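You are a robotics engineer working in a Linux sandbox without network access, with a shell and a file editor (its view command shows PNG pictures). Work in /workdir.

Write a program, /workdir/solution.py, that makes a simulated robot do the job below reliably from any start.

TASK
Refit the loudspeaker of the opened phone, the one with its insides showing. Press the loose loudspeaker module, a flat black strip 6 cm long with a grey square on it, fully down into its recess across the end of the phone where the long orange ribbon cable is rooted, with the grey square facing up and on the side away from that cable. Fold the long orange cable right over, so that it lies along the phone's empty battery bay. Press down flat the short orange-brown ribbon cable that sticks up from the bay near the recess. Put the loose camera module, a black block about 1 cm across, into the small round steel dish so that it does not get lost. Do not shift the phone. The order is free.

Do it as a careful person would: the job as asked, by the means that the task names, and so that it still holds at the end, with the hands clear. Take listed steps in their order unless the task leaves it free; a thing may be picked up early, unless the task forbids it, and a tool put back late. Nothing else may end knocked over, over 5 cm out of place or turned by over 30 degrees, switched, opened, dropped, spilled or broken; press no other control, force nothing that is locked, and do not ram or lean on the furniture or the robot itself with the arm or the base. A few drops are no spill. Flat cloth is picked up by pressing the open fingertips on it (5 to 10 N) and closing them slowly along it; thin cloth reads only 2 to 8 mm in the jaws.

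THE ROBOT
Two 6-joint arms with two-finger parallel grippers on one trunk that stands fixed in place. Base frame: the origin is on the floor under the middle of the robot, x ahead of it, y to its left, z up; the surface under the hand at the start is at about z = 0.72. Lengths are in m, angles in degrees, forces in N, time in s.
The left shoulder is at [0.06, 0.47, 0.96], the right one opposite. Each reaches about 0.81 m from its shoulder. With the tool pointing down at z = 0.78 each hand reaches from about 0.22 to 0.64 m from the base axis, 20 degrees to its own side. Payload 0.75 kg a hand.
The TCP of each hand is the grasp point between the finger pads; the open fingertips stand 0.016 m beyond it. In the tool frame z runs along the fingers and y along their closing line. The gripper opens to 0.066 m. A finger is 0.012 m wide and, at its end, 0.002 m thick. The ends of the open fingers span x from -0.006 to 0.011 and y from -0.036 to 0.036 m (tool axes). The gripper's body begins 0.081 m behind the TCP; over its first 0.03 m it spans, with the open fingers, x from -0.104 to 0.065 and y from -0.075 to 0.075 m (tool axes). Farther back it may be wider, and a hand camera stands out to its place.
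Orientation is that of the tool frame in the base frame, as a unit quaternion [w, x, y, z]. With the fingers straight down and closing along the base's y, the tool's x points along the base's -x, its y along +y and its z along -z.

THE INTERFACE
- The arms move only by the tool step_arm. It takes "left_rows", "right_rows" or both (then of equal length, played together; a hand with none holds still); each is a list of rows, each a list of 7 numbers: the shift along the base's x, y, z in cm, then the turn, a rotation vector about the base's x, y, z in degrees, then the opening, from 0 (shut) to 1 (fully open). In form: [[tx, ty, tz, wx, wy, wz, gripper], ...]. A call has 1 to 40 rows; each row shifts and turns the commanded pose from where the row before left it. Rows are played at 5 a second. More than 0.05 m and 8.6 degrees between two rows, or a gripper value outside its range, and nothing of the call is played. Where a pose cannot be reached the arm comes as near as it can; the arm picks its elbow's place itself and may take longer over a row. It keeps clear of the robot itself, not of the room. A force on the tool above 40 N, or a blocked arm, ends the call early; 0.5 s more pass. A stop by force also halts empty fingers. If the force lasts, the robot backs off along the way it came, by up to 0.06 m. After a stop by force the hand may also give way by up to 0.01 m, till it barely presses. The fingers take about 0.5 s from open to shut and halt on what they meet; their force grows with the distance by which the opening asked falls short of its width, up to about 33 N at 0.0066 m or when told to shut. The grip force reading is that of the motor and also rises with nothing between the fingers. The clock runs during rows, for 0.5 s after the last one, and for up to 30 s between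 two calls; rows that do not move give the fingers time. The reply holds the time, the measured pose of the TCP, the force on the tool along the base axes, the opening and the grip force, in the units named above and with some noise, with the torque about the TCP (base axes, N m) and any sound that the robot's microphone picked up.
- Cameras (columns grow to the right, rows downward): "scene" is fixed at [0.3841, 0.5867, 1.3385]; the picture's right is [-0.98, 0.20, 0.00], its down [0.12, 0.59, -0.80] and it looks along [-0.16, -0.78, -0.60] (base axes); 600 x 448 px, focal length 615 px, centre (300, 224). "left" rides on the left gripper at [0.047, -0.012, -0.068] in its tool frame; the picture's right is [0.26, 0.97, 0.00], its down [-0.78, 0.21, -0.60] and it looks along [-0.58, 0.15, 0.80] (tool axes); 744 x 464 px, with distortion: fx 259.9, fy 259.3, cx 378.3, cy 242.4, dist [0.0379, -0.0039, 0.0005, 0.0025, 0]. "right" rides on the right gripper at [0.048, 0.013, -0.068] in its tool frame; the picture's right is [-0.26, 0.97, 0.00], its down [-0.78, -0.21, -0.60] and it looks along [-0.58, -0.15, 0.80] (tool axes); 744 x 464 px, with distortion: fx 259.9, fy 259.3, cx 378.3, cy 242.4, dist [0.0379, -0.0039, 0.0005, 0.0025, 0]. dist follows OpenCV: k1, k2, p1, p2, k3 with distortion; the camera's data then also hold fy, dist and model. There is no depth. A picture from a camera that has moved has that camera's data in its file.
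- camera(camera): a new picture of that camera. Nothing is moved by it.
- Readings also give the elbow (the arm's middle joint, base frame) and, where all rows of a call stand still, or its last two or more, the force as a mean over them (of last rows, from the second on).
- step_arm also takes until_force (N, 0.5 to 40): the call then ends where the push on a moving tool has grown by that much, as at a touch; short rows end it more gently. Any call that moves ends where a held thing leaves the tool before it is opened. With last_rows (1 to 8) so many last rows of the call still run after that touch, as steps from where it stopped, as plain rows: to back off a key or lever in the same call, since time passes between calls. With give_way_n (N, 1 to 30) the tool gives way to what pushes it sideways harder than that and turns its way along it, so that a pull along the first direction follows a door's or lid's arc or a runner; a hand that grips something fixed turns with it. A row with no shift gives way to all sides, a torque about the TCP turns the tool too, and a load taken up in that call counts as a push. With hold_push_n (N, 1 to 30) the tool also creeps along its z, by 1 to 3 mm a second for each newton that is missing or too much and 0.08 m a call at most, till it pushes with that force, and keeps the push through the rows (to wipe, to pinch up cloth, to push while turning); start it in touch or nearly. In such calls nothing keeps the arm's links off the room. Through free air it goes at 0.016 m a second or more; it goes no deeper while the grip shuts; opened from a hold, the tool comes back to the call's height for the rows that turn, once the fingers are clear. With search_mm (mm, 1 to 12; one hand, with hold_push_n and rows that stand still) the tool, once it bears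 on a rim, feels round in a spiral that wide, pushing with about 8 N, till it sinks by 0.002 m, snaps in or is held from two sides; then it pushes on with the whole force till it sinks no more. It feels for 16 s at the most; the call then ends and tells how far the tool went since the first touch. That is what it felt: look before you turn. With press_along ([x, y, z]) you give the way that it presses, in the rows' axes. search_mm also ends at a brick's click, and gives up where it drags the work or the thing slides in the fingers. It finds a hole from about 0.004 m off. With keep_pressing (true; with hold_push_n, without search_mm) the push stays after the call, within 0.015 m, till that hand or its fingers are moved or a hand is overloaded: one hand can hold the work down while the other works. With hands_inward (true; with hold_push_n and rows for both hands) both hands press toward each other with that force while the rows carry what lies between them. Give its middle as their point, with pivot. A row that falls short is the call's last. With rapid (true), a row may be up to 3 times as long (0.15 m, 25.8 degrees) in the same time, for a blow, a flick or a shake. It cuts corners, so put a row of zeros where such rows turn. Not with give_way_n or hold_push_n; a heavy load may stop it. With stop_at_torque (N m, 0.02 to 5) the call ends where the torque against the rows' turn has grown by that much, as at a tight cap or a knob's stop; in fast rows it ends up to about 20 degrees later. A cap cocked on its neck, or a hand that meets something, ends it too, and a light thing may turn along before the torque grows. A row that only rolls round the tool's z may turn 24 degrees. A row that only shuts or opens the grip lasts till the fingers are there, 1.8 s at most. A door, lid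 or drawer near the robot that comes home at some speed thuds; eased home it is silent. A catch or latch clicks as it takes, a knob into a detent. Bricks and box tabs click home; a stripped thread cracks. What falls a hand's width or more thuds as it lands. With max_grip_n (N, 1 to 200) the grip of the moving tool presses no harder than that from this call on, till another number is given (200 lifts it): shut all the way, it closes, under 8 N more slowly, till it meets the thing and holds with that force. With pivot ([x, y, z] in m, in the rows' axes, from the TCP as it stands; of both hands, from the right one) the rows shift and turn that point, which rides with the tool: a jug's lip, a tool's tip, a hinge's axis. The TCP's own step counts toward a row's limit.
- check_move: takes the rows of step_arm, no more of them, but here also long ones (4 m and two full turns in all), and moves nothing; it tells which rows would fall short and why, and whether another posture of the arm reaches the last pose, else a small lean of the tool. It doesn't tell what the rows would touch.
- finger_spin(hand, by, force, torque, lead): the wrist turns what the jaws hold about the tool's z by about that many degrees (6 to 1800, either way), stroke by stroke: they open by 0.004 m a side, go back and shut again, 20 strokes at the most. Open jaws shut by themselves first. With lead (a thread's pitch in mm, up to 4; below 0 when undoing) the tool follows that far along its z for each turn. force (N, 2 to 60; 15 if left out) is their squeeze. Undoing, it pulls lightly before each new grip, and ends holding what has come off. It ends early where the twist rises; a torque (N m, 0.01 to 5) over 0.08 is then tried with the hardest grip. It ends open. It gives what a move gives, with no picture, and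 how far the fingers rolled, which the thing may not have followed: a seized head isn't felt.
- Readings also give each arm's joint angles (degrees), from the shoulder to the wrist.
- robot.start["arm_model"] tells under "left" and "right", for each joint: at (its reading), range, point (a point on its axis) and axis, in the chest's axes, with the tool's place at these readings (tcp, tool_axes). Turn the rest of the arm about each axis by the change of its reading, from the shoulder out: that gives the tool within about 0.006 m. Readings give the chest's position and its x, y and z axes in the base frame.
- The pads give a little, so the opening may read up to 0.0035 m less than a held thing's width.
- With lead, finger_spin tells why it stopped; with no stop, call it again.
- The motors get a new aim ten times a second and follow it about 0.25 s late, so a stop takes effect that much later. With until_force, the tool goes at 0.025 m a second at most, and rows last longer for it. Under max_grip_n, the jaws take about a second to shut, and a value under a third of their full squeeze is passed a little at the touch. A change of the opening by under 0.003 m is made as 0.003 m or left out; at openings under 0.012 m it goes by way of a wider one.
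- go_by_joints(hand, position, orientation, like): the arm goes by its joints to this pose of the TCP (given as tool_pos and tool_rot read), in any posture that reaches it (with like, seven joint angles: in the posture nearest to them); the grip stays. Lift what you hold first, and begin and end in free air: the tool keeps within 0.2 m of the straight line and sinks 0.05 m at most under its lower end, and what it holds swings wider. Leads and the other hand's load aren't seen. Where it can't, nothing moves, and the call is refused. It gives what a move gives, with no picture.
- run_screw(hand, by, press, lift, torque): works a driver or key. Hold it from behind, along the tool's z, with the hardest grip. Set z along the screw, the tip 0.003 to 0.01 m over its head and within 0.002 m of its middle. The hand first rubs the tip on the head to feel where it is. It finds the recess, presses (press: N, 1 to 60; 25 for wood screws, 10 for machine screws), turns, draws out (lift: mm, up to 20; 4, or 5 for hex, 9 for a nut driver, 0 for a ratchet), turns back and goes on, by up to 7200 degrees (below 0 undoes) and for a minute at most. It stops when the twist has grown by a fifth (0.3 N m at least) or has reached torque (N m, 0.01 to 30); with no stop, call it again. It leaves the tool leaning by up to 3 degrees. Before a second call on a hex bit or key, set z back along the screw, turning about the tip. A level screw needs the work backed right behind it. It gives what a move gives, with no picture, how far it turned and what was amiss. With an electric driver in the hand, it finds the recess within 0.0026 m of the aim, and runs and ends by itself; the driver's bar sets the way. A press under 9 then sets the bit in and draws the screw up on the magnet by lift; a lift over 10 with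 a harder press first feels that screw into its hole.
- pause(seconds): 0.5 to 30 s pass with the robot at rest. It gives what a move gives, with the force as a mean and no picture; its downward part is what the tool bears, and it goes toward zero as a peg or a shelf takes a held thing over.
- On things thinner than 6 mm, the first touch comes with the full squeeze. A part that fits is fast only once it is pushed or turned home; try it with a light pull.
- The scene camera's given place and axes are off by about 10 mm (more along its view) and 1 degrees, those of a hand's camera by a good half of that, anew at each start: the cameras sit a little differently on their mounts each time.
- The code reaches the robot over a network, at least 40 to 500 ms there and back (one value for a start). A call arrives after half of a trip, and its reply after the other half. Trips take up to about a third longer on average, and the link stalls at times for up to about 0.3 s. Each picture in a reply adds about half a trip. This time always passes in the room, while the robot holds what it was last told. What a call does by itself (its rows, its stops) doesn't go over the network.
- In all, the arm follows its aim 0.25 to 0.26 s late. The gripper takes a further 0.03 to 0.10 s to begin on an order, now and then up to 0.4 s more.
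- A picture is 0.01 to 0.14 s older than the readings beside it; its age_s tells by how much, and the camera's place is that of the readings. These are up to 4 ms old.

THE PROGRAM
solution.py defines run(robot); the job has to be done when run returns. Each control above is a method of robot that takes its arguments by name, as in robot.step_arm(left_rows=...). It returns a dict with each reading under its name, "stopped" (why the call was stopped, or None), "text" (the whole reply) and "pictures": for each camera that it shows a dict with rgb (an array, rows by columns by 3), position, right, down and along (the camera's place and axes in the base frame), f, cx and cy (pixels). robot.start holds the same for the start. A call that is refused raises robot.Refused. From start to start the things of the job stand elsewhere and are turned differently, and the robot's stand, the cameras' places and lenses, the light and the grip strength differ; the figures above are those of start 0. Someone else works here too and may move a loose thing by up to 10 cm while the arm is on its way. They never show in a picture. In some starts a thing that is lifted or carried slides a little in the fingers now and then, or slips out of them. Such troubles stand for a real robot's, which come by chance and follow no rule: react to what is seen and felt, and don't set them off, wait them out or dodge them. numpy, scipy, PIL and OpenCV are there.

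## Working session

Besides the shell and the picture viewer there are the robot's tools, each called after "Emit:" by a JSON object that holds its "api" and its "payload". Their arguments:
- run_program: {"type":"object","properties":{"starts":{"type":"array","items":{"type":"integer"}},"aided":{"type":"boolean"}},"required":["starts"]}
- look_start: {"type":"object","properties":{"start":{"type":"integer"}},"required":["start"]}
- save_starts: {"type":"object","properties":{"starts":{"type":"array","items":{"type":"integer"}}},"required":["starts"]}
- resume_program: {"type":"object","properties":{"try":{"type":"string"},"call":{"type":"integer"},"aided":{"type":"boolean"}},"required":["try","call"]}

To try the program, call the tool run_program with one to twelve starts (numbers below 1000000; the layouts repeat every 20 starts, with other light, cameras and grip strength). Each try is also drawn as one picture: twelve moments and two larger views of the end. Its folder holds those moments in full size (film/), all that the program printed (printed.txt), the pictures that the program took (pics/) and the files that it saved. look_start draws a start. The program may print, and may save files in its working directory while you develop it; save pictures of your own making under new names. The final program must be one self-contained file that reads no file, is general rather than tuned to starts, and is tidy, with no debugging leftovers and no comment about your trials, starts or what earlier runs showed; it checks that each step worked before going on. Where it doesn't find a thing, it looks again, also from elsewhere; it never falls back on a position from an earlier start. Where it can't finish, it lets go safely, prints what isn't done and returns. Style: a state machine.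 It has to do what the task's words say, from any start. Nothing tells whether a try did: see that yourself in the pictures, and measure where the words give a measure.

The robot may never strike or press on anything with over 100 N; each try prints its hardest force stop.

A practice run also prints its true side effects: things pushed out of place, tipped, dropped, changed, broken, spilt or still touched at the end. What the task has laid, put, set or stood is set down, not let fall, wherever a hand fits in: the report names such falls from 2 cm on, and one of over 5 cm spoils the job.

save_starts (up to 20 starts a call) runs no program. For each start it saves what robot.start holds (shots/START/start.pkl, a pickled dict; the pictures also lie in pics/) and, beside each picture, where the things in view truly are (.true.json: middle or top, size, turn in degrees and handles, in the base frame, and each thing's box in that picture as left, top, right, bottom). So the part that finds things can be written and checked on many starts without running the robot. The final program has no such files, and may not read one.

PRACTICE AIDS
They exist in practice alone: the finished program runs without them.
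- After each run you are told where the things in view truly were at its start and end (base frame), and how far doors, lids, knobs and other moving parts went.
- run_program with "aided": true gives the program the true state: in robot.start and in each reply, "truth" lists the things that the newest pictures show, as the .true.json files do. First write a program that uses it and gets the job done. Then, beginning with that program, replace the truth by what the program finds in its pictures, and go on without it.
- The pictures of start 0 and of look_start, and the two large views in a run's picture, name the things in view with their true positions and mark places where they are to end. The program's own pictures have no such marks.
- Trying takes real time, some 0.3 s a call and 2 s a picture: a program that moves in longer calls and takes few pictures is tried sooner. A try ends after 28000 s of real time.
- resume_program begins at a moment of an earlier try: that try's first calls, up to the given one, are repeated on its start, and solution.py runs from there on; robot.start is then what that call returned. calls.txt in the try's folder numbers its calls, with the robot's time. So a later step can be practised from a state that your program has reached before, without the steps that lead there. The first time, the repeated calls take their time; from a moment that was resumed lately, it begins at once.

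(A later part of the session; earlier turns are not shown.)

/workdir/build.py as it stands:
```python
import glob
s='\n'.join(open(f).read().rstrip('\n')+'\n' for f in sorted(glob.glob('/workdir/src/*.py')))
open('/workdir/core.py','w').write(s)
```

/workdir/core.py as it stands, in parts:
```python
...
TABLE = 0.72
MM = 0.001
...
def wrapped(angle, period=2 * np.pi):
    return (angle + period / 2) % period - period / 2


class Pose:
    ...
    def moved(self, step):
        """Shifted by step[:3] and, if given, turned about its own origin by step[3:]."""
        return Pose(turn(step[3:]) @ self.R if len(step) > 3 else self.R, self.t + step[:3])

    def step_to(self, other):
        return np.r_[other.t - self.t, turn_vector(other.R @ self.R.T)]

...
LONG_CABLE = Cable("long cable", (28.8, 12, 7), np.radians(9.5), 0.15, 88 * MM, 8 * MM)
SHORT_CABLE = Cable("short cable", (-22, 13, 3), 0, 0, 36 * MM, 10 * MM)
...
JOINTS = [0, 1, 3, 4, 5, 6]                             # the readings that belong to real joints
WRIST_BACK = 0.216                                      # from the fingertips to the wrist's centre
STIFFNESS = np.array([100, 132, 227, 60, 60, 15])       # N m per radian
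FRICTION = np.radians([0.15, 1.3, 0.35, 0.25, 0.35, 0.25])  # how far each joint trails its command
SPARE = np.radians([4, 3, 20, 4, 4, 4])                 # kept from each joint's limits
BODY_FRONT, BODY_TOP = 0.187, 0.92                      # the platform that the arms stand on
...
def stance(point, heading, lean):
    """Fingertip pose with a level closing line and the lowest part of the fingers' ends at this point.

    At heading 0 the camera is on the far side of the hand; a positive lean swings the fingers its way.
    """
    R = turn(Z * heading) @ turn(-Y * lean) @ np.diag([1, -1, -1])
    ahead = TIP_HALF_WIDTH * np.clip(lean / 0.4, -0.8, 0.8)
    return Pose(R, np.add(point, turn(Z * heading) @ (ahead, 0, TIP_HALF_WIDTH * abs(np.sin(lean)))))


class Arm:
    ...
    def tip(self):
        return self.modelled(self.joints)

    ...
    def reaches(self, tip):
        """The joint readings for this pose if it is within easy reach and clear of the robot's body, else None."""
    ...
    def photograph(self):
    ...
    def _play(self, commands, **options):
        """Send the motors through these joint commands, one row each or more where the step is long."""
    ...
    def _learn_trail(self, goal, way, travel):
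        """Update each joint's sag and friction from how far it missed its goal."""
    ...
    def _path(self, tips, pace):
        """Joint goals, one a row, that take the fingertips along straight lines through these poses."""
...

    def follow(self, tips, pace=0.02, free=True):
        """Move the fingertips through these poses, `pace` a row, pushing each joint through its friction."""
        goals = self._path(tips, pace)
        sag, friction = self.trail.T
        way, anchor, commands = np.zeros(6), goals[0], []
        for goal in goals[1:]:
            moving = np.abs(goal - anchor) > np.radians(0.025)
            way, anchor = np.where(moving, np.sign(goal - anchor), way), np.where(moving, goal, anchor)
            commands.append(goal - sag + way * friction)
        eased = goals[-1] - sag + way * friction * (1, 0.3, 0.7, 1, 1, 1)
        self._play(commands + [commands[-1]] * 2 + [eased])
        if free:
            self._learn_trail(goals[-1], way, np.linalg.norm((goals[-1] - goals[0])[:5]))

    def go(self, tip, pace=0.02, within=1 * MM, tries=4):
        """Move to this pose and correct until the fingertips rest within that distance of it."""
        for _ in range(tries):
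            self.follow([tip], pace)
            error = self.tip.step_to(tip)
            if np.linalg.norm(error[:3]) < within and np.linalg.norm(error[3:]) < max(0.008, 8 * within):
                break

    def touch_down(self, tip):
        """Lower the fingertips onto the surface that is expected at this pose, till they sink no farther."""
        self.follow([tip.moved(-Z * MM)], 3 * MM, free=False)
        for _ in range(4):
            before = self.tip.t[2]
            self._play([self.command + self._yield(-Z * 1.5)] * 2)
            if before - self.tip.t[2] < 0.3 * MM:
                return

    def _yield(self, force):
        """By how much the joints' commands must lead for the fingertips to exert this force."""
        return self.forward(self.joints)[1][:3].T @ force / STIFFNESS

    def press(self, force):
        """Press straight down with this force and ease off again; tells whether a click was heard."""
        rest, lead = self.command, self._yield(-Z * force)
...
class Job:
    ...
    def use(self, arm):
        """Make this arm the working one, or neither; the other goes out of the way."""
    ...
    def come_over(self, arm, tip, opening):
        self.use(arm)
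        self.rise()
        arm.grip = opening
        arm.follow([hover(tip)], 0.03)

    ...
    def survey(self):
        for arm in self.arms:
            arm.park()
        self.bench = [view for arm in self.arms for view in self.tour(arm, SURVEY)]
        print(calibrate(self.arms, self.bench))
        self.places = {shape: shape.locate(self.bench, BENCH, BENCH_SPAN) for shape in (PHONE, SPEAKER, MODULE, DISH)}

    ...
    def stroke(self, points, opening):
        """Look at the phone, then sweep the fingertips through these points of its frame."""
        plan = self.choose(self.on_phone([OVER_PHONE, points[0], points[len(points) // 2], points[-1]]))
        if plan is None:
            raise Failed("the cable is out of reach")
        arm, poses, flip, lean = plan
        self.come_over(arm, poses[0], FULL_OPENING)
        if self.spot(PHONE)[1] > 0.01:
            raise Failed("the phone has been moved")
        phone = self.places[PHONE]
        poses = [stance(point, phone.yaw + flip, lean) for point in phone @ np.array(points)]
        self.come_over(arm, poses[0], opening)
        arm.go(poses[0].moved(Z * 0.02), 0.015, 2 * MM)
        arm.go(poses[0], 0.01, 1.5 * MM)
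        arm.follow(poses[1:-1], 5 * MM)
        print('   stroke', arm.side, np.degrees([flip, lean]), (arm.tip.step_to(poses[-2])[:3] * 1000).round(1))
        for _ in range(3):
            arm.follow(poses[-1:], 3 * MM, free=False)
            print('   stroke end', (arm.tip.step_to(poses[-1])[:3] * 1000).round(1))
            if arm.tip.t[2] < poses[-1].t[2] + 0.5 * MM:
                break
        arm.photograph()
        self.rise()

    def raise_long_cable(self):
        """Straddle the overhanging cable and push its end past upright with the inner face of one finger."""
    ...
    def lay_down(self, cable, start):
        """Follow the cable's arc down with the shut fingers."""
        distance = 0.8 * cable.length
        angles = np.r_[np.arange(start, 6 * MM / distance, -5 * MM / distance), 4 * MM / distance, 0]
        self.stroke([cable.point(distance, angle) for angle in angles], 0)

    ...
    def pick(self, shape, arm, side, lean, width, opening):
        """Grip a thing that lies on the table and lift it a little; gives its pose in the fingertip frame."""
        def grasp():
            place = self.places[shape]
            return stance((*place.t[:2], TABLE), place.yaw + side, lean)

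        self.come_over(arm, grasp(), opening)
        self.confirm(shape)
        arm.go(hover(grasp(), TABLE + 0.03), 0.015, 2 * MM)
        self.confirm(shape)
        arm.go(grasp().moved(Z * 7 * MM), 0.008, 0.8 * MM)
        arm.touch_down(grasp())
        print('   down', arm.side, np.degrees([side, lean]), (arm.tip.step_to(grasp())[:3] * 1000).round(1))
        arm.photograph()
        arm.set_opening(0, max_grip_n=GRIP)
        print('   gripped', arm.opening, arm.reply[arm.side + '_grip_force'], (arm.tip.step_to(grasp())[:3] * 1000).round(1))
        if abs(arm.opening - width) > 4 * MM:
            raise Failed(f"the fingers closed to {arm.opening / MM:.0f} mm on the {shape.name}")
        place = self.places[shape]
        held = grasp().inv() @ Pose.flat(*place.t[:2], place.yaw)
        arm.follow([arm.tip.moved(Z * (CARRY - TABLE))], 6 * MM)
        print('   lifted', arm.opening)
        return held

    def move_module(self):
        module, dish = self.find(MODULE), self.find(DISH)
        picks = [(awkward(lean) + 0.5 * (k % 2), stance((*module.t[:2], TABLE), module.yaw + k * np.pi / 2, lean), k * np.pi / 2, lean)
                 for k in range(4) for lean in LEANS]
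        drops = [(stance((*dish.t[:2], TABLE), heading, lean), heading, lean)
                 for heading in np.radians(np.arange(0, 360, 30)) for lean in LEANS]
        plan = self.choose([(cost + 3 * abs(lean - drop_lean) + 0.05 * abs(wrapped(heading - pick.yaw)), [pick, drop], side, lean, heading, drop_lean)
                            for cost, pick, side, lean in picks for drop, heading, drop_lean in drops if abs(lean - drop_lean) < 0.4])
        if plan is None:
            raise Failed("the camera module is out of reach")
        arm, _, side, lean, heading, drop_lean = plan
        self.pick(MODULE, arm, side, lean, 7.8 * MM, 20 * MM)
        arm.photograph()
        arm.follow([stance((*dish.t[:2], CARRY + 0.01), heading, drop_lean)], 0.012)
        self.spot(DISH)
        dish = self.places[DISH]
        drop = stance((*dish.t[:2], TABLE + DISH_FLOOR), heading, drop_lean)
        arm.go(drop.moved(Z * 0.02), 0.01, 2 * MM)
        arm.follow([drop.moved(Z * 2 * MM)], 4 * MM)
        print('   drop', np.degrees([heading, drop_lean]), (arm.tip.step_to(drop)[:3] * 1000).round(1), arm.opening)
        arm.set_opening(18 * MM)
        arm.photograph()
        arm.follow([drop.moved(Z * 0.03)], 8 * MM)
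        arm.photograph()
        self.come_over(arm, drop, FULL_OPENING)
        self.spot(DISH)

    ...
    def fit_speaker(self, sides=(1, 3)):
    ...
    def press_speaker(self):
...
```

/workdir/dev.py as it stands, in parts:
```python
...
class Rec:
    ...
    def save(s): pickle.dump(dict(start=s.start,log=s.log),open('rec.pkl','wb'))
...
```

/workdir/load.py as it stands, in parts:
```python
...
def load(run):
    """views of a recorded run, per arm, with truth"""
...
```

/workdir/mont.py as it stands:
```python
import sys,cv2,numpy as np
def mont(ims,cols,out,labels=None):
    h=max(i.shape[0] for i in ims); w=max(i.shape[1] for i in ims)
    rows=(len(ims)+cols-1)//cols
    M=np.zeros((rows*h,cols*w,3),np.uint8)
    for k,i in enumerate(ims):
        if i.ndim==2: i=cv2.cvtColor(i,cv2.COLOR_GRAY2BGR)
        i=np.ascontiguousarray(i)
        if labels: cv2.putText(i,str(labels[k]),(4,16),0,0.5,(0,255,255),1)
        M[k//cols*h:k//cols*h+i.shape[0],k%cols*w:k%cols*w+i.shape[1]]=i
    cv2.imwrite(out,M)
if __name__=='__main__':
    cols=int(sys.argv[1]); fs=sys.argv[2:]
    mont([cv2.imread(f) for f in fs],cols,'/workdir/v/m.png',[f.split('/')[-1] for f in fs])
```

Emit:
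{"api": "run_program", "payload": {"starts": [1], "aided": true}}

```text
start 1: the program crashed; ended at 213 s after 91 calls; force stops 0; side effects: none; picture: runs/012_start1/film.png
truly, at the start (base frame, m): old loudspeaker module middle [0.487, 0.05, 0.722], turned -90.0 degrees; phone speaker seat top [0.342, -0.028, 0.722], turned -92.0 degrees; wide orange flat cable middle [0.375, -0.025, 0.742], turned to 60.0 degrees (shut 0.0, open 180.0); short brown flat cable middle [0.321, -0.002, 0.738], turned to 52.0 degrees (shut 0.0, open 100.0); front camera module middle [0.427, 0.03, 0.722], turned -126.0 degrees; steel screw dish middle [0.546, -0.02, 0.728], turned 23.0 degrees; wide cable plug middle [0.389, -0.062, 0.791], turned to -11.0 degrees (shut -25.0, open 1.0); wide cable middle middle [0.382, -0.042, 0.768], turned to -7.1 degrees (shut -25.0, open 1.0); old phone battery middle [0.408, -0.116, 0.722], turned -136.0 degrees; old phone battery pull tab middle [0.436, -0.144, 0.722], turned to -9.0 degrees (shut -9.0, open 180.0); old phone battery lead middle [0.43, -0.065, 0.723], turned to -0.1 degrees (shut -10.0, open 170.0); fine tweezer leaf middle [0.335, 0.168, 0.724], turned to 8.2 degrees (shut 0.0, open 8.0); fine tweezers middle [0.343, 0.175, 0.724], turned 1.0 degrees; opened phone middle [0.346, 0.033, 0.724], turned -92.0 degrees; new phone battery lead middle [0.567, -0.201, 0.723], turned to -0.1 degrees (shut -10.0, open 170.0); precision screwdriver middle [0.389, 0.194, 0.726], turned -37.0 degrees
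truly, at the end (base frame, m): old loudspeaker module middle [0.487, 0.05, 0.722], turned -90.0 degrees; phone speaker seat top [0.341, -0.028, 0.722], turned -92.0 degrees; wide orange flat cable middle [0.371, 0.001, 0.727], turned to 180.0 degrees (shut 0.0, open 180.0); short brown flat cable middle [0.321, 0.006, 0.723], turned to -0.0 degrees (shut 0.0, open 100.0); front camera module middle [0.54, -0.002, 0.726], turned -38.0 degrees; steel screw dish middle [0.546, -0.02, 0.728], turned 23.0 degrees; old phone battery lead middle [0.43, -0.065, 0.723], turned to -0.1 degrees (shut -10.0, open 170.0); new phone battery pull tab middle [0.617, -0.141, 0.722], turned to -9.0 degrees (shut -9.0, open 180.0); small steel bracket middle [0.442, 0.07, 0.72], turned -90.0 degrees; old phone battery pull tab middle [0.436, -0.144, 0.722], turned to -9.0 degrees (shut -9.0, open 180.0); old phone battery middle [0.408, -0.116, 0.722], turned -136.0 degrees; new phone battery middle [0.618, -0.18, 0.722], turned 0.0 degrees; new phone battery lead middle [0.567, -0.201, 0.723], turned to -0.1 degrees (shut -10.0, open 170.0); wide cable middle middle [0.372, 0.033, 0.727], turned to 1.0 degrees (shut -25.0, open 1.0); tiny black screw middle [0.4, 0.089, 0.721], turned -157.0 degrees; wide cable plug middle [0.373, 0.064, 0.727], turned to -3.3 degrees (shut -25.0, open 1.0)
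truly, parts that move: wide orange flat cable turns from 0 (shut) to 180 (open) degrees: 60 at the start, 60 to 180 on the way, 180 at the end; short brown flat cable turns from 0 (shut) to 100 (open) degrees: 52 at the start, -0 to 52 on the way, -0 at the end; wide cable plug turns from -25 (shut) to 1 (open) degrees: -11 at the start, -11 to -3.1 on the way, -3.3 at the end; wide cable middle turns from -25 (shut) to 1 (open) degrees: -7.1 at the start, -7.1 to 1 on the way, 1 at the end; old phone battery pull tab turns from -9 (shut) to 180 (open) degrees: -9 at the start, -9 to -9 on the way, -9 at the end; old phone battery lead turns from -10 (shut) to 170 (open) degrees: -0.1 at the start, -0.1 to -0.1 on the way, -0.1 at the end; fine tweezer leaf turns from 0 (shut) to 8 (open) degrees: 8.2 at the start, 8.2 to 8.2 on the way, 8.2 at the end; new phone battery lead turns from -10 (shut) to 170 (open) degrees: -0.1 at the start, -0.1 to -0.1 on the way, -0.1 at the end
75.8 plug=-8.6
   stroke left [0. 5.] [-2.   1.8 -3. ]
   [call 57 truth] root=180.0 plug=-3.3
   stroke end [ 0.5  0.8 -0.7]
   stroke end [ 0.6  0.6 -0.7]
   stroke end [ 0.6  0.6 -0.7]
   [call 61 truth] plug=-3.1 mid=0.9
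   spot phone [342.7 -26.3 719.9] -1.4 1.0 0.93
   [call 67 truth] short=7.7 plug=-3.2
   stroke left [0. 5.] [-0.3  1.6 -0.9]
   [call 68 truth] short=-0.0
   stroke end [-0.1  0.  -0.7]
   [call 69 truth] mid=1.0
   stroke end [-0.  -0.3 -0.8]
   [call 70 truth] plug=-3.3
   stroke end [-0.  -0.7 -0.9]
   [call 71 truth] seat=(0.341, -0.028, 0.722, -92.0, None)
   spot camera module [426.   30.5 720. ] -132.4 1.0 0.9
   spot camera module [425.8  30.8 720. ] -131.1 1.0 0.71
   down right [180.  30.] [-1.1 -1.3 -2.3]
   [call 85 truth] mod=(0.429, 0.029, 0.722, -131.0, 0)
   gripped 0.007 20.8 [-1.7 -1.4 -2.2]
   [call 86 truth] mod=(0.428, 0.027, 0.745, -131.0, 0)
   lifted 0.007
   [call 88 truth] mod=(0.513, -0.001, 0.752, -28.0, 49)
   [call 89 truth] mod=(0.548, -0.019, 0.754, -120.0, 1)
   [call 90 truth] mod=(0.549, -0.019, 0.754, -121.0, 1)
   spot dish [547.  -18.2 720.3] 7.8 0.45 1.0
   [call 91 step_arm] stopped in row 4 (right hand): the held thing left the tool; the commanded pose is now the measured one ['stopped in row 4 (right hand): the held thing left the tool; the commanded pose is now the measured one']
   [call 91 truth] mod=(0.54, -0.002, 0.726, -38.0, 180)
Traceback (most recent call last):
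  File "solution.py", line 6, in run
    try: body(R)
         ~~~~^^^
  File "solution.py", line 13, in body
    J.move_module()
    ~~~~~~~~~~~~~^^
  File "/workdir/core.py", line 964, in move_module
    arm.go(drop.moved(Z * 0.02), 0.01, 2 * MM)
    ~~~~~~^^^^^^^^^^^^^^^^^^^^^^^^^^^^^^^^^^^^
  File "/workdir/core.py", line 678, in go
    self.follow([tip], pace)
    ~~~~~~~~~~~^^^^^^^^^^^^^
  File "/workdir/core.py", line 671, in follow
    self._play(commands + [commands[-1]] * 2 + [eased])
    ~~~~~~~~~~^^^^^^^^^^^^^^^^^^^^^^^^^^^^^^^^^^^^^^^^^
  File "/workdir/core.py", line 633, in _play
    raise Failed(f"the {self.side} arm was stopped: {self.reply['stopped']}")
core.Failed: the right arm was stopped: stopped in row 4 (right hand): the held thing left the tool; the commanded pose is now the measured one
```

```bash
cd /workdir && python3 mont.py 2 $(ls runs/012_start1/pics/*.png | tail -6); cat > lg.py <<'EOF'
import pickle,sys,numpy as np
np.set_printoptions(suppress=True,linewidth=200)
run=sys.argv[1]; a,b=int(sys.argv[2]),int(sys.argv[3])
d=pickle.load(open(f'runs/{run}/rec.pkl','rb'))
for i,(n,kw,r) in enumerate(d['log'],1):
    if not a<=i<=b: continue
    if n=='camera': print(i,'camera',kw); continue
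    side='left' if 'left_rows' in kw or kw.get('hand')=='left' else 'right'
    print(i,n,side,len(kw.get(side+'_rows',[])),'t',r['time_s'],np.round(np.array(r[side+'_tool_pos'])*1000,1),r[side+'_joint angles'],r[side+'_ft_force'],r[side+'_gripper_width'],r[side+'_grip_force'],r['stopped'] or '')
EOF
python3 lg.py 012_start1 76 95
```

```text
76 camera {'camera': 'right'}
77 step_arm right 40 t 183.5 [411.2  -3.7 779.2] [53.4, 43.4, 0.0, 84.4, -2.9, 23.1, -104.8] [-6.4, -10.3, 4.5] 0.02 0.0 
78 step_arm right 12 t 186.5 [419.    3.2 762.2] [53.4, 47.0, 0.0, 80.9, -4.8, 22.9, -168.4] [-5.4, -7.7, 0.4] 0.02 0.0 
79 camera {'camera': 'right'}
80 step_arm right 7 t 189.0 [430.4  13.9 744. ] [52.8, 51.7, 0.0, 75.3, -2.0, 23.7, -171.5] [-9.3, -9.5, 3.2] 0.02 0.0 
81 step_arm right 4 t 190.3 [429.9  14.3 743.2] [52.8, 51.8, 0.0, 75.3, -1.4, 23.6, -172.9] [-4.2, -7.4, 1.5] 0.02 0.1 
82 step_arm right 6 t 192.3 [431.4  14.8 738.4] [52.8, 52.6, 0.0, 75.0, -2.2, 22.8, -172.1] [-2.9, -5.8, 2.4] 0.02 0.1 
83 step_arm right 2 t 193.3 [431.   15.2 738.3] [52.8, 52.6, 0.0, 75.0, -1.9, 22.8, -172.1] [-0.6, -1.4, 4.0] 0.02 0.0 
84 camera {'camera': 'right'}
85 step_arm right 3 t 195.1 [431.5  15.3 738.2] [52.9, 52.6, 0.0, 75.1, -2.4, 22.5, -171.4] [4.5, 4.3, 3.6] 0.007 20.8 
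86 step_arm right 8 t 197.3 [430.   14.  761.1] [52.8, 49.5, 0.0, 76.0, -1.1, 24.9, -172.7] [4.5, 7.0, -3.3] 0.007 21.1 
87 camera {'camera': 'right'}
88 step_arm right 40 t 206.1 [513.4 -14.9 771.3] [42.7, 55.3, 0.0, 61.7, 13.7, 35.5, 43.7] [-10.9, -8.8, 5.1] 0.007 21.0 
89 step_arm right 22 t 211.2 [548.9 -33.  774.2] [37.8, 58.6, 0.0, 54.9, 20.7, 40.1, 146.7] [2.7, 2.3, 0.4] 0.007 21.6 
90 camera {'camera': 'right'}
91 step_arm right 5 t 212.8 [550.1 -32.1 760.5] [37.8, 60.1, 0.0, 55.0, 21.8, 37.9, 145.2] [8.8, 5.9, -0.7] 0.0003 0.0 stopped in row 4 (right hand): the held thing left the tool; the commanded pose is now the measured one
```

View /workdir/v/m.png

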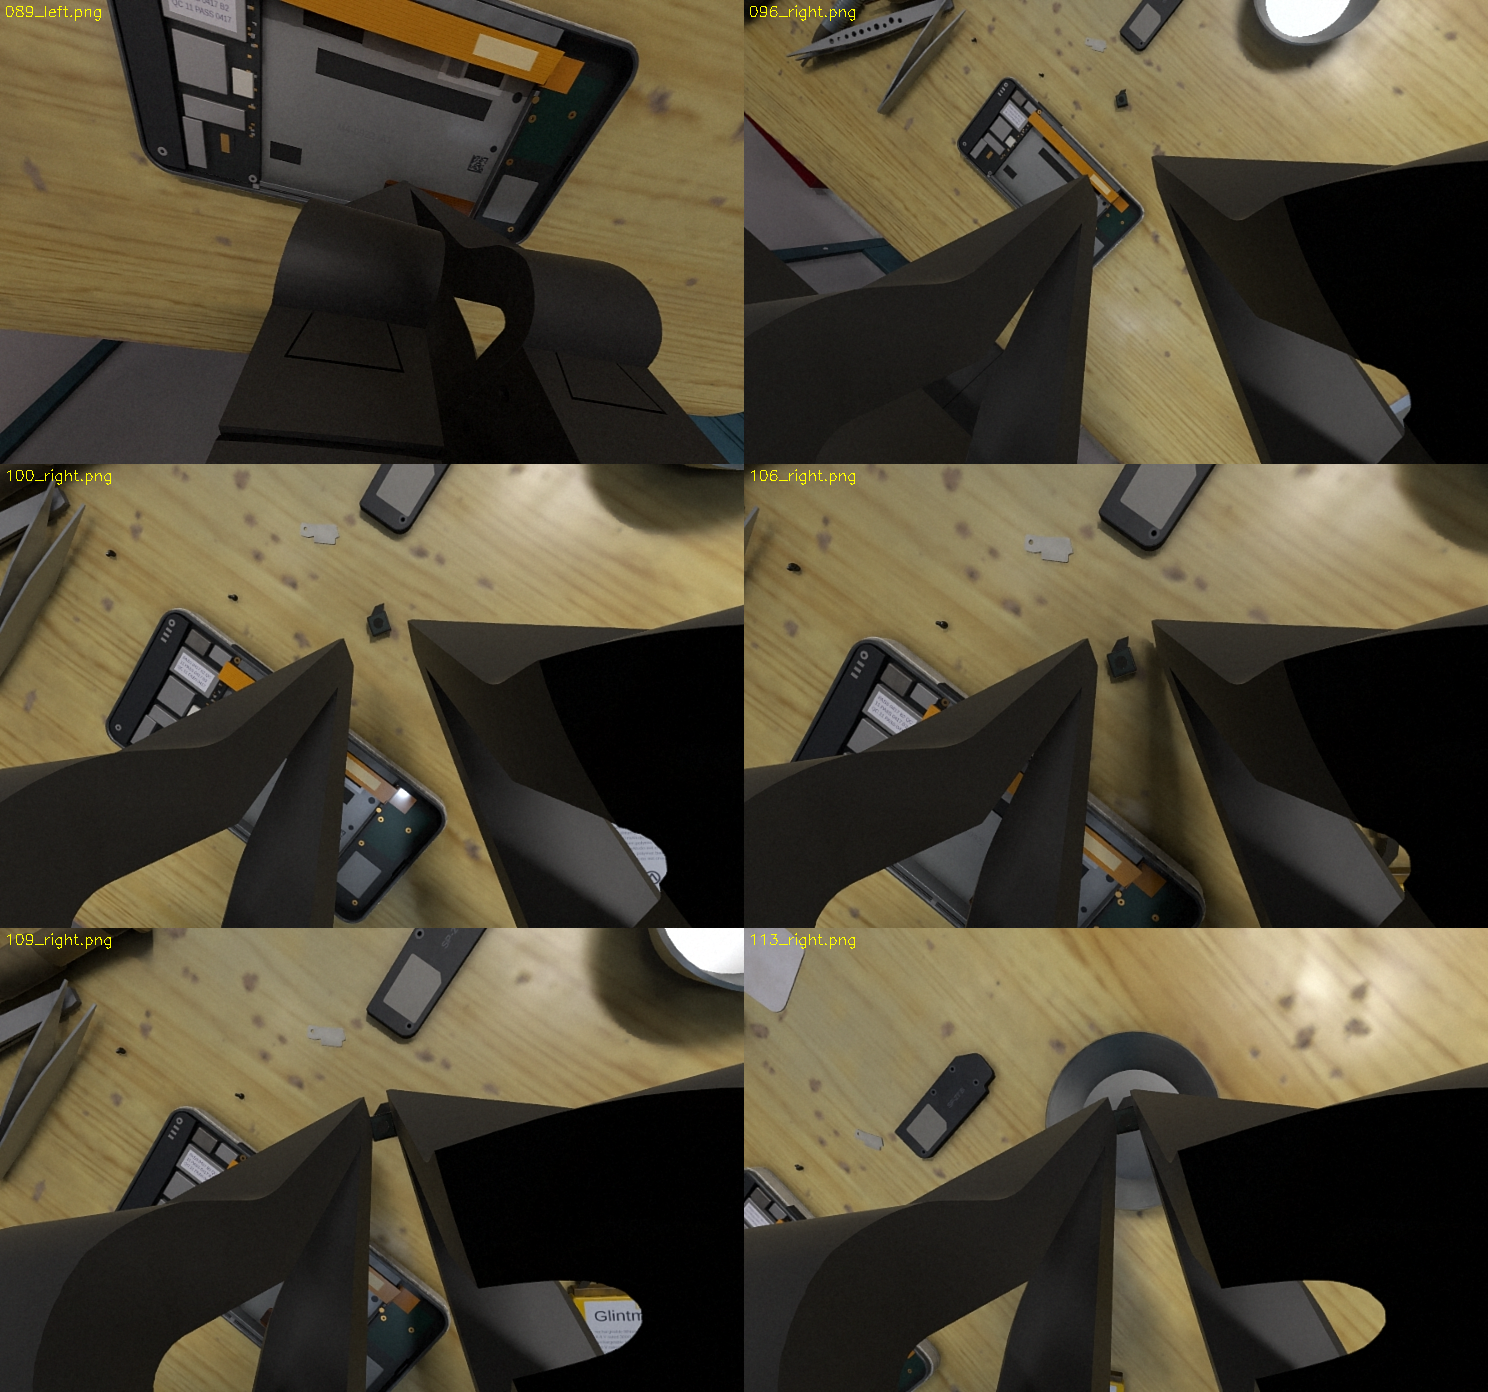

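```bash
cd /workdir && python3 - <<'EOF'
import pickle,numpy as np
s=pickle.load(open('shots/1/start.pkl','rb'))
print(s['arm_model']['right']['range'])
EOF
cat > solution.py <<'EOF'
import sys,time; sys.path.insert(0,'/workdir')
from core import *
from dev import *
def run(robot):
    R=Rec(robot)
    try: body(R)
    finally: R.save()
def body(robot):
    J=Job(robot); J.survey()
    for arm,p in ((J.arms[1],(0.36,-0.09,TABLE)),(J.arms[0],(0.41,0.11,TABLE))):
      for heading,lean in ((90,30),(90,15),(90,0),(-90,-20),(-90,-40)):
        pose=stance(p,np.radians(heading)*-arm.sign,np.radians(lean))
        if arm.reaches(pose) is None: print('no',heading,lean); continue
        J.come_over(arm,pose,0.02)
        arm.go(pose.moved(Z*7*MM),0.015,1*MM)
        goals=arm._path([pose.moved(Z*2*MM)],2*MM)
        way=np.sign(goals[-1]-goals[0]); sag,fr=arm.trail.T
        arm._play([g-sag+way*fr for g in goals[1:]]+[goals[-1]-sag+way*fr]*2)
        out=[]
        for k in range(7):
            out.append((round(float(arm.tip.t[2]-pose.t[2])*1000,1),float(arm.force[2])))
            arm._play([arm.command+arm._yield(-Z*1.5)]*3)
        print(arm.side,heading,lean,out,(arm.tip.step_to(pose)[:3]*1000).round(1))
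        arm.photograph()
    J.use(None)
EOF
```

```text
[[-175.0, 175.0], [-104.0, 70.0], [0.0, 0.0], [2.0, 178.0], [-175.0, 175.0], [-105.0, 126.0], [-175.0, 175.0]]
```

Emit:
{"api": "run_program", "payload": {"starts": [1], "aided": true}}

```text
start 1: the program ran to its end; ended at 322 s after 169 calls; force stops 0; side effects: none; picture: runs/013_start1/film.png
truly, at the start (base frame, m): old loudspeaker module middle [0.487, 0.05, 0.722], turned -90.0 degrees; phone speaker seat top [0.342, -0.028, 0.722], turned -92.0 degrees; wide orange flat cable middle [0.375, -0.025, 0.742], turned to 60.0 degrees (shut 0.0, open 180.0); short brown flat cable middle [0.321, -0.002, 0.738], turned to 52.0 degrees (shut 0.0, open 100.0); front camera module middle [0.427, 0.03, 0.722], turned -126.0 degrees; steel screw dish middle [0.546, -0.02, 0.728], turned 23.0 degrees; wide cable plug middle [0.389, -0.062, 0.791], turned to -11.0 degrees (shut -25.0, open 1.0); wide cable middle middle [0.382, -0.042, 0.768], turned to -7.1 degrees (shut -25.0, open 1.0); old phone battery middle [0.408, -0.116, 0.722], turned -136.0 degrees; old phone battery pull tab middle [0.436, -0.144, 0.722], turned to -9.0 degrees (shut -9.0, open 180.0); old phone battery lead middle [0.43, -0.065, 0.723], turned to -0.1 degrees (shut -10.0, open 170.0); fine tweezer leaf middle [0.335, 0.168, 0.724], turned to 8.2 degrees (shut 0.0, open 8.0); fine tweezers middle [0.343, 0.175, 0.724], turned 1.0 degrees; opened phone middle [0.346, 0.033, 0.724], turned -92.0 degrees; new phone battery lead middle [0.567, -0.201, 0.723], turned to -0.1 degrees (shut -10.0, open 170.0); precision screwdriver middle [0.389, 0.194, 0.726], turned -37.0 degrees
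truly, at the end (base frame, m): old loudspeaker module middle [0.487, 0.05, 0.722], turned -90.0 degrees; phone speaker seat top [0.342, -0.024, 0.722], turned -91.0 degrees; wide orange flat cable middle [0.374, -0.018, 0.744], turned to 70.2 degrees (shut 0.0, open 180.0); front camera module middle [0.427, 0.03, 0.722], turned -126.0 degrees; steel screw dish middle [0.546, -0.02, 0.728], turned 23.0 degrees; brackets drawer middle [0.549, -0.333, 0.788], slid to 0.0 (shut 0.0, open 0.105); small parts cabinet middle [0.545, -0.42, 0.798], turned 90.0 degrees; old blue toothbrush middle [0.347, 0.304, 0.727], turned -90.0 degrees; navy tin lid middle [0.449, 0.283, 0.736], turned -90.0 degrees; ribbed pry tool middle [0.351, 0.235, 0.724], turned 171.0 degrees; solder paste box middle [0.478, 0.264, 0.738], turned -115.0 degrees; black pry card middle [0.439, 0.283, 0.72], turned -90.0 degrees; perforated tweezer leaf middle [0.341, 0.207, 0.726], turned to 1.7 degrees (shut 0.0, open 2.0); clear parts tub middle [0.51, 0.298, 0.75], turned -46.0 degrees; blue flux box middle [0.511, 0.244, 0.75], turned -46.0 degrees; perforated tweezers middle [0.333, 0.212, 0.723], turned 147.0 degrees
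truly, parts that move: wide orange flat cable turns from 0 (shut) to 180 (open) degrees: 60 at the start, 60 to 70.2 on the way, 70.2 at the end; short brown flat cable turns from 0 (shut) to 100 (open) degrees: 52 at the start, 52 to 52 on the way, 52 at the end; wide cable plug turns from -25 (shut) to 1 (open) degrees: -11 at the start, -25 to -11 on the way, -25 at the end; wide cable middle turns from -25 (shut) to 1 (open) degrees: -7.1 at the start, -25 to -7.1 on the way, -25 at the end; old phone battery pull tab turns from -9 (shut) to 180 (open) degrees: -9 at the start, -9 to -9 on the way, -9 at the end; old phone battery lead turns from -10 (shut) to 170 (open) degrees: -0.1 at the start, -0.1 to -0.1 on the way, -0.1 at the end; fine tweezer leaf turns from 0 (shut) to 8 (open) degrees: 8.2 at the start, 8.2 to 8.2 on the way, 8.2 at the end; new phone battery lead turns from -10 (shut) to 170 (open) degrees: -0.1 at the start, -0.1 to -0.1 on the way, -0.1 at the end
   [call 1 truth] spk=(0.487, 0.05, 0.722, -90.0, 0) seat=(0.342, -0.028, 0.722, -92.0, None) root=60.0 short=52.0 mod=(0.427, 0.03, 0.722, -126.0, 0) dish=(0.546, -0.02, 0.728, 23.0, 0) plug=-11.0 mid=-7.1
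(np.float64(0.2797020467205935), [134, 131, 158, 161, 167, 163])
right 90 30 [(1.3, 9.3), (1.6, 11.3), (1.5, 12.6), (1.4, 16.0), (1.4, 16.3), (1.4, 23.8), (1.5, 24.8)] [ 0.  -0.3 -1.5]
right 90 15 [(1.5, 5.1), (1.3, 8.3), (1.2, 10.3), (1.2, 13.2), (1.2, 16.0), (1.2, 19.3), (1.2, 20.5)] [-0.9 -0.1 -1.2]
   [call 61 truth] seat=(0.342, -0.024, 0.722, -91.0, None) root=70.2 plug=-25.0 mid=-25.0
right 90 0 [(0.6, 7.0), (0.5, 11.3), (0.4, 15.5), (0.4, 17.4), (0.4, 18.9), (0.4, 20.5), (0.4, 23.2)] [ 0.8  2.1 -0.4]
right -90 -20 [(2.8, 5.8), (1.0, 9.1), (1.0, 13.2), (0.9, 12.4), (0.9, 17.2), (1.0, 15.8), (0.9, 19.9)] [-0.4 -0.  -0.9]
right -90 -40 [(1.5, 9.6), (1.5, 12.5), (1.5, 11.0), (1.4, 12.5), (1.4, 17.4), (1.3, 22.0), (1.2, 24.4)] [ 1.   0.4 -1.3]
left 90 30 [(2.2, 5.1), (1.1, 5.8), (0.9, 8.2), (0.8, 9.8), (0.8, 12.0), (0.7, 15.0), (0.5, 18.4)] [ 1.3  0.  -0.5]
left 90 15 [(1.3, 5.4), (0.7, 7.4), (0.6, 8.2), (0.6, 10.6), (0.5, 13.0), (0.4, 18.0), (0.3, 20.7)] [-0.2  2.1 -0.3]
left 90 0 [(0.2, 5.9), (0.1, 8.5), (0.0, 10.8), (-0.1, 13.7), (-0.2, 16.0), (-0.2, 18.4), (-0.3, 19.7)] [ 0.5 -0.9  0.3]
left -90 -20 [(1.2, 5.6), (0.5, 8.7), (0.4, 12.1), (0.4, 15.4), (0.3, 16.2), (0.3, 16.4), (0.2, 19.0)] [ 0.7  0.6 -0.1]
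left -90 -40 [(1.0, 9.4), (0.7, 7.9), (0.6, 9.9), (0.5, 13.5), (0.5, 15.5), (0.4, 16.7), (0.4, 19.6)] [-2.6  1.4 -0.2]
```

```bash
cd /workdir && python3 - <<'EOF'
p='src/30_arm.py'; s=open(p).read()
s=s.replace("SPARE = np.radians([4, 3, 20, 4, 4, 4])  ","SPARE = np.radians([4, 3, 20, 4, 4, 12]) ")
s=s.replace("TIP_HALF_WIDTH * abs(np.sin(lean))","TIP_CORNER * abs(np.sin(lean))")
s=s.replace("WRIST_BACK =","TIP_CORNER = 6.3 * MM                                   # from the middle of a finger's end to where it touches\nWRIST_BACK =")
old=s[s.index("    def follow(self"):s.index("    def go(self")]
new='''    def follow(self, tips, pace=0.02, free=True):
        """Move the fingertips through these poses, `pace` a row, pushing each joint through its friction."""
        goals = self._path(tips, pace)
        sag, friction = self.trail.T
        way, anchor, commands = np.zeros(6), goals[0], []
        for goal in goals[1:]:
            moving = np.abs(goal - anchor) > np.radians(0.025)
            way, anchor = np.where(moving, np.sign(goal - anchor), way), np.where(moving, goal, anchor)
            commands.append(goal - sag + way * friction)
        eased = goals[-1] - sag + way * friction * (1, 0.3, 0.7, 1, 1, 1)
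        self._play(commands + [commands[-1]] * 2 + [eased] * free)
        if free:
            self._learn_trail(goals[-1], way, np.linalg.norm((goals[-1] - goals[0])[:5]))

'''
s=s.replace(old,new)
old=s[s.index("    def touch_down(self"):s.index("    def _yield(self")]
new='''    def touch_down(self, tip):
        """Lower the fingertips onto the surface that is expected at this pose, till they sink no farther."""
        self.follow([tip.moved(Z * MM)], 3 * MM, free=False)
        for _ in range(5):
            before = self.tip.t[2]
            self._play([self.command + self._yield(-Z * 1.2)] * 2)
            print('      sink', ((self.tip.t - tip.t) * 1000).round(1), self.force)
            if before - self.tip.t[2] < 0.25 * MM:
                return

    def relax(self):
        """Stop pushing, and stay put."""
        self._play([self.joints - self.trail[:, 0]])

'''
s=s.replace(old,new)
open(p,'w').write(s)
p='src/40_job.py'; s=open(p).read()
s=s.replace('''        def grasp():
            place = self.places[shape]
            return stance((*place.t[:2], TABLE), place.yaw + side, lean)
''','''        planned = self.places[shape].yaw

        def grasp():
            place = self.places[shape]
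            return stance((*place.t[:2], TABLE), planned + wrapped(place.yaw - planned, np.pi / 2) + side, lean)
''')
s=s.replace("        arm.touch_down(grasp())\n","        arm.touch_down(grasp())\n        arm.relax()\n")
s=s.replace("cost + 3 * abs(lean - drop_lean)","cost + 0.8 * abs(lean - drop_lean)")
s=s.replace('''        for _ in range(3):
            arm.follow(poses[-1:], 3 * MM, free=False)
            print('   stroke end', (arm.tip.step_to(poses[-1])[:3] * 1000).round(1))
            if arm.tip.t[2] < poses[-1].t[2] + 0.5 * MM:
                break
        arm.photograph()
''','''        if not opening:
            arm.touch_down(poses[-1])
''')
open(p,'w').write(s)
EOF
python3 build.py; cat > solution.py <<'EOF'
import sys,time; sys.path.insert(0,'/workdir')
from core import *
from dev import *
def run(robot):
    R=Rec(robot)
    try: body(R)
    finally: R.save()
def body(robot):
    J=Job(robot); J.survey()
    J.raise_long_cable()
    J.lay_down(LONG_CABLE,np.radians(100))
    J.lay_down(SHORT_CABLE,np.radians(80))
    J.fit_speaker()
    J.press_speaker()
    J.move_module()
    J.use(None)
EOF
```

```text
(no output)
```

Emit:
{"api": "run_program", "payload": {"starts": [7], "aided": true}}

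```text
start 7: the program crashed; ended at 262 s after 117 calls; force stops 1, the hardest at 52 N; side effects: none; picture: runs/014_start7/film.png
truly, at the start (base frame, m): old loudspeaker module middle [0.487, 0.05, 0.722], turned -90.0 degrees; phone speaker seat top [0.342, -0.028, 0.722], turned -92.0 degrees; wide orange flat cable middle [0.375, -0.025, 0.742], turned to 60.0 degrees (shut 0.0, open 180.0); short brown flat cable middle [0.321, -0.002, 0.738], turned to 52.0 degrees (shut 0.0, open 100.0); front camera module middle [0.415, 0.019, 0.722], turned 119.0 degrees; steel screw dish middle [0.524, -0.124, 0.728], turned 141.0 degrees; wide cable plug middle [0.389, -0.062, 0.791], turned to -11.0 degrees (shut -25.0, open 1.0); fine tweezer leaf middle [0.335, 0.168, 0.724], turned to 8.2 degrees (shut 0.0, open 8.0); fine tweezers middle [0.343, 0.175, 0.724], turned 1.0 degrees; wide cable middle middle [0.382, -0.042, 0.768], turned to -7.1 degrees (shut -25.0, open 1.0); opened phone middle [0.346, 0.033, 0.724], turned -92.0 degrees; precision screwdriver middle [0.389, 0.194, 0.726], turned -37.0 degrees; perforated tweezer leaf middle [0.341, 0.207, 0.726], turned to 1.7 degrees (shut 0.0, open 2.0); perforated tweezers middle [0.333, 0.212, 0.723], turned 147.0 degrees; swivel cap middle [0.435, 0.158, 0.728], turned to 0.0 degrees (shut 0.0, open 360.0); ribbed pry tool middle [0.351, 0.235, 0.724], turned 171.0 degrees
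truly, at the end (base frame, m): old loudspeaker module middle [0.341, -0.025, 0.724], turned -92.0 degrees; phone speaker seat top [0.341, -0.026, 0.722], turned -92.0 degrees; wide orange flat cable middle [0.37, 0.003, 0.727], turned to 180.0 degrees (shut 0.0, open 180.0); short brown flat cable middle [0.32, 0.008, 0.723], turned to -0.0 degrees (shut 0.0, open 100.0); front camera module middle [0.415, 0.019, 0.722], turned 119.0 degrees; steel screw dish middle [0.524, -0.124, 0.728], turned 141.0 degrees; wide cable middle middle [0.371, 0.034, 0.727], turned to 1.0 degrees (shut -25.0, open 1.0); opened phone middle [0.345, 0.035, 0.724], turned -92.0 degrees; wide cable plug middle [0.372, 0.065, 0.727], turned to -3.3 degrees (shut -25.0, open 1.0); old phone battery lead middle [0.43, -0.065, 0.723], turned to -0.1 degrees (shut -10.0, open 170.0); old phone battery middle [0.408, -0.116, 0.722], turned -136.0 degrees; small steel bracket middle [0.442, 0.07, 0.72], turned -90.0 degrees; old phone battery pull tab middle [0.436, -0.144, 0.722], turned to -9.0 degrees (shut -9.0, open 180.0); fine tweezer leaf middle [0.335, 0.168, 0.724], turned to 8.2 degrees (shut 0.0, open 8.0); fine tweezers middle [0.343, 0.175, 0.724], turned 1.0 degrees; swivel cap middle [0.435, 0.158, 0.728], turned to 0.0 degrees (shut 0.0, open 360.0)
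truly, parts that move: wide orange flat cable turns from 0 (shut) to 180 (open) degrees: 60 at the start, 60 to 180 on the way, 180 at the end; short brown flat cable turns from 0 (shut) to 100 (open) degrees: 52 at the start, -0 to 52 on the way, -0 at the end; wide cable plug turns from -25 (shut) to 1 (open) degrees: -11 at the start, -11 to -3.3 on the way, -3.3 at the end; fine tweezer leaf turns from 0 (shut) to 8 (open) degrees: 8.2 at the start, 8.2 to 8.2 on the way, 8.2 at the end; wide cable middle turns from -25 (shut) to 1 (open) degrees: -7.1 at the start, -7.1 to 1 on the way, 1 at the end; perforated tweezer leaf turns from 0 (shut) to 2 (open) degrees: 1.7 at the start, 1.7 to 1.7 on the way, 1.7 at the end; swivel cap turns from 0 (shut) to 360 (open) degrees: 0 at the start, 0 to 0 on the way, 0 at the end; screen cleaner spray trigger turns from 0 (shut) to 20 (open) degrees: -0 at the start, -0 to -0 on the way, -0 at the end
.025, 0.731, -92.0, 0)
   [call 95 truth] spk=(0.342, -0.024, 0.73, -92.0, 1)
   [call 96 truth] spk=(0.344, -0.025, 0.73, -92.0, 0)
   [call 97 truth] spk=(0.341, -0.023, 0.728, -92.0, 0)
   [call 98 truth] spk=(0.341, -0.024, 0.73, -92.0, 0) seat=(0.34, -0.026, 0.722, -92.0, None)
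   release [0.5 0.2 0.2] [ 0.15  0.15 -0.02]
   spot phone [342.8 -20.  719.7] -1.1 1.0 0.85
   in hand [-0.1  0.1 -0.2] [ 0.5 -0.  -0.1] 0.88 0.63
   [call 101 truth] spk=(0.341, -0.025, 0.726, -92.0, 11)
   spot phone [342.5 -20.2 719.4] -1.3 1.0 0.87
   spot phone [342.2 -21.  719.2] -1.2 1.0 0.81
   [call 111 truth] spk=(0.341, -0.025, 0.726, -92.0, 9)
   [call 112 truth] spk=(0.341, -0.026, 0.726, -92.0, 9) seat=(0.341, -0.027, 0.722, -92.0, None)
      sink [ 0.2 -1.8  2.9] [ 1.1 -2.4  7. ]
   on top [-0.2  1.8 -2.9]
   press 10 [ 1.  -1.1 24.5] [342.5 -23.  726.2]
   [call 115 truth] spk=(0.341, -0.026, 0.724, -92.0, 0)
   press 18 [-7.4 10.7 33.4] [342.3 -22.7 724.6]
   [call 117 step_arm] stopped in row 6 (left hand): the force on the tool passed its limit at 52 N (the readings are from after the stop); the commanded pose is now the measured one ['stops so far: 1, the hardest at 52 N', 'stopped in row 6 (left hand): the force on the tool passed its limit at 52 N (the readings are from after the stop); the commanded pose is now the measured one']
   [call 117 truth] spk=(0.341, -0.025, 0.724, -92.0, 0) seat=(0.341, -0.026, 0.722, -92.0, None)
Traceback (most recent call last):
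  File "solution.py", line 6, in run
    try: body(R)
         ~~~~^^^
  File "solution.py", line 14, in body
    J.press_speaker()
    ~~~~~~~~~~~~~~~^^
  File "/workdir/core.py", line 1029, in press_speaker
    if arm.press(force):
       ~~~~~~~~~^^^^^^^
  File "/workdir/core.py", line 705, in press
    self._play([rest + lead * share for share in (0.2, 0.4, 0.6, 0.8, 1, 1, 1, 1)])
    ~~~~~~~~~~^^^^^^^^^^^^^^^^^^^^^^^^^^^^^^^^^^^^^^^^^^^^^^^^^^^^^^^^^^^^^^^^^^^^^
  File "/workdir/core.py", line 634, in _play
    raise Failed(f"the {self.side} arm was stopped: {self.reply['stopped']}")
core.Failed: the left arm was stopped: stopped in row 6 (left hand): the force on the tool passed its limit at 52 N (the readings are from after the stop); the commanded pose is now the measured one
```

```bash
cd /workdir && cat runs/014_start7/printed.txt | head -75; ls runs/014_start7/pics/*.png | tail -14; python3 mont.py 2 $(ls runs/014_start7/pics/*.png | tail -12 | sed -n '1p;2p;3p;5p;8p;10p;11p;12p')
```

```text
   [call 1 truth] spk=(0.487, 0.05, 0.722, -90.0, 0) seat=(0.342, -0.028, 0.722, -92.0, None) root=60.0 short=52.0 mod=(0.415, 0.019, 0.722, 119.0, 0) dish=(0.524, -0.124, 0.728, 141.0, 0) plug=-11.0 mid=-7.1
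(np.float64(0.19545005774248958), [155, 133, 162, 180, 180, 67])
   spot phone [343.5 -22.6 719. ] -0.9 1.0 0.99
   [call 38 truth] root=109.6 plug=-9.2 mid=1.0
   stroke right [ 0. 10.] [-0.5  2.9  6.9]
   spot phone [343.5 -22.5 719.1] -0.9 1.0 1.0
   [call 47 truth] root=176.5 short=51.9 plug=-8.5
   stroke left [0. 5.] [-0.4  3.2 -1.4]
   [call 48 truth] root=180.0 plug=-3.3
      sink [-0.8  1.1  0.3] [-4.7  6.1  7.2]
   [call 50 truth] seat=(0.341, -0.027, 0.722, -92.0, None) plug=-3.4
   spot phone [343.3 -22.1 718.8] -0.9 1.0 0.95
   [call 60 truth] short=4.8 plug=-3.3
   stroke left [0. 5.] [-1.  -0.1  0.9]
   [call 61 truth] short=2.4
   [call 62 truth] short=-0.0
      sink [-0.2  0.1  0.6] [-6.4 12.2  6.6]
      sink [-0.2  0.   0.5] [-7.  12.5  8.8]
   [call 64 truth] seat=(0.341, -0.026, 0.722, -92.0, None)
   spot loudspeaker [487.3  56.1 719.9] 0.6 1.0 1.0
   spot loudspeaker [487.4  56.3 719.6] 0.7 1.0 1.0
      sink [-0.2 -0.1 -0.5] [-21.4  18.9   5.6]
      sink [ 0.2 -0.3 -0.7] [ 16.3 -15.4   8.9]
   down left [270.   5.] [-0.5  0.5  0.4]
   gripped 0.0583 19.1 [-0.5  0.5  0.3]
   [call 79 truth] spk=(0.486, 0.051, 0.747, -90.0, 0)
   lifted 0.0583
   [call 80 truth] spk=(0.486, 0.052, 0.748, -90.0, 0)
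   in hand [-0.1 -0.1 -0.2] [-0.3  0.   0. ] 0.88 1.0
   [call 81 truth] spk=(0.344, -0.029, 0.75, -92.0, 0)
   [call 82 truth] spk=(0.341, -0.025, 0.745, -92.0, 1)
   [call 83 truth] spk=(0.34, -0.025, 0.745, -92.0, 1)
   spot phone [343.1 -20.1 719.6] -1.0 1.0 0.83
   in hand [-0.   0.1 -0.1] [0.2 0.2 0.1] 0.88 0.78
   [call 85 truth] spk=(0.34, -0.025, 0.734, -91.0, 1)
   [call 86 truth] spk=(0.34, -0.023, 0.733, -92.0, 1)
   [call 87 truth] spk=(0.341, -0.024, 0.736, -92.0, 0)
   [call 88 truth] spk=(0.342, -0.026, 0.737, -92.0, 0)
   [call 89 truth] spk=(0.341, -0.024, 0.732, -92.0, 1)
   [call 90 truth] spk=(0.339, -0.022, 0.73, -92.0, 1)
   [call 91 truth] spk=(0.34, -0.023, 0.73, -92.0, 1)
   spot phone [343.  -20.1 719.5] -1.0 1.0 0.86
   in hand [ 0.1 -0.1  0.3] [ 0.1 -0.2 -0.2] 0.88 0.79
   [call 93 truth] spk=(0.342, -0.026, 0.734, -92.0, 0)
   [call 94 truth] spk=(0.341, -0.025, 0.731, -92.0, 0)
   [call 95 truth] spk=(0.342, -0.024, 0.73, -92.0, 1)
   [call 96 truth] spk=(0.344, -0.025, 0.73, -92.0, 0)
   [call 97 truth] spk=(0.341, -0.023, 0.728, -92.0, 0)
   [call 98 truth] spk=(0.341, -0.024, 0.73, -92.0, 0) seat=(0.34, -0.026, 0.722, -92.0, None)
   release [0.5 0.2 0.2] [ 0.15  0.15 -0.02]
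   spot phone [342.8 -20.  719.7] -1.1 1.0 0.85
   in hand [-0.1  0.1 -0.2] [ 0.5 -0.  -0.1] 0.88 0.63
   [call 101 truth] spk=(0.341, -0.025, 0.726, -92.0, 11)
   spot phone [342.5 -20.2 719.4] -1.3 1.0 0.87
   spot phone [342.2 -21.  719.2] -1.2 1.0 0.81
   [call 111 truth] spk=(0.341, -0.025, 0.726, -92.0, 9)
   [call 112 truth] spk=(0.341, -0.026, 0.726, -92.0, 9) seat=(0.341, -0.027, 0.722, -92.0, None)
      sink [ 0.2 -1.8  2.9] [ 1.1 -2.4  7. ]
   on top [-0.2  1.8 -2.9]
   press 10 [ 1.  -1.1 24.5] [342.5 -23.  726.2]
   [call 115 truth] spk=(0.341, -0.026, 0.724, -92.0, 0)
   press 18 [-7.4 10.7 33.4] [342.3 -22.7 724.6]
   [call 117 step_arm] stopped in row 6 (left hand): the force on the tool passed its limit at 52 N (the readings are from after the stop); the commanded pose is now the measured one ['stops so far: 1, the hardest at 52 N', 'stopped in row 6 (left hand): the force on the tool passed its limit at 52 N (the readings are from after the stop); the commanded pose is now the measured one']
   [call 117 truth] spk=(0.341, -0.025, 0.724, -92.0, 0) seat=(0.341, -0.026, 0.722, -92.0, None)
Traceback (most recent call last):
  File "solution.py", line 6, in run
    try: body(R)
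         ~~~~^^^
  File "solution.py", line 14, in body
    J.press_speaker()
    ~~~~~~~~~~~~~~~^^
runs/014_start7/pics/069_left.png
runs/014_start7/pics/086_left.png
runs/014_start7/pics/088_left.png
runs/014_start7/pics/098_left.png
runs/014_start7/pics/102_left.png
runs/014_start7/pics/105_left.png
runs/014_start7/pics/106_left.png
runs/014_start7/pics/114_left.png
runs/014_start7/pics/115_left.png
runs/014_start7/pics/123_left.png
runs/014_start7/pics/124_left.png
runs/014_start7/pics/126_left.png
runs/014_start7/pics/129_left.png
runs/014_start7/pics/131_left.png
```

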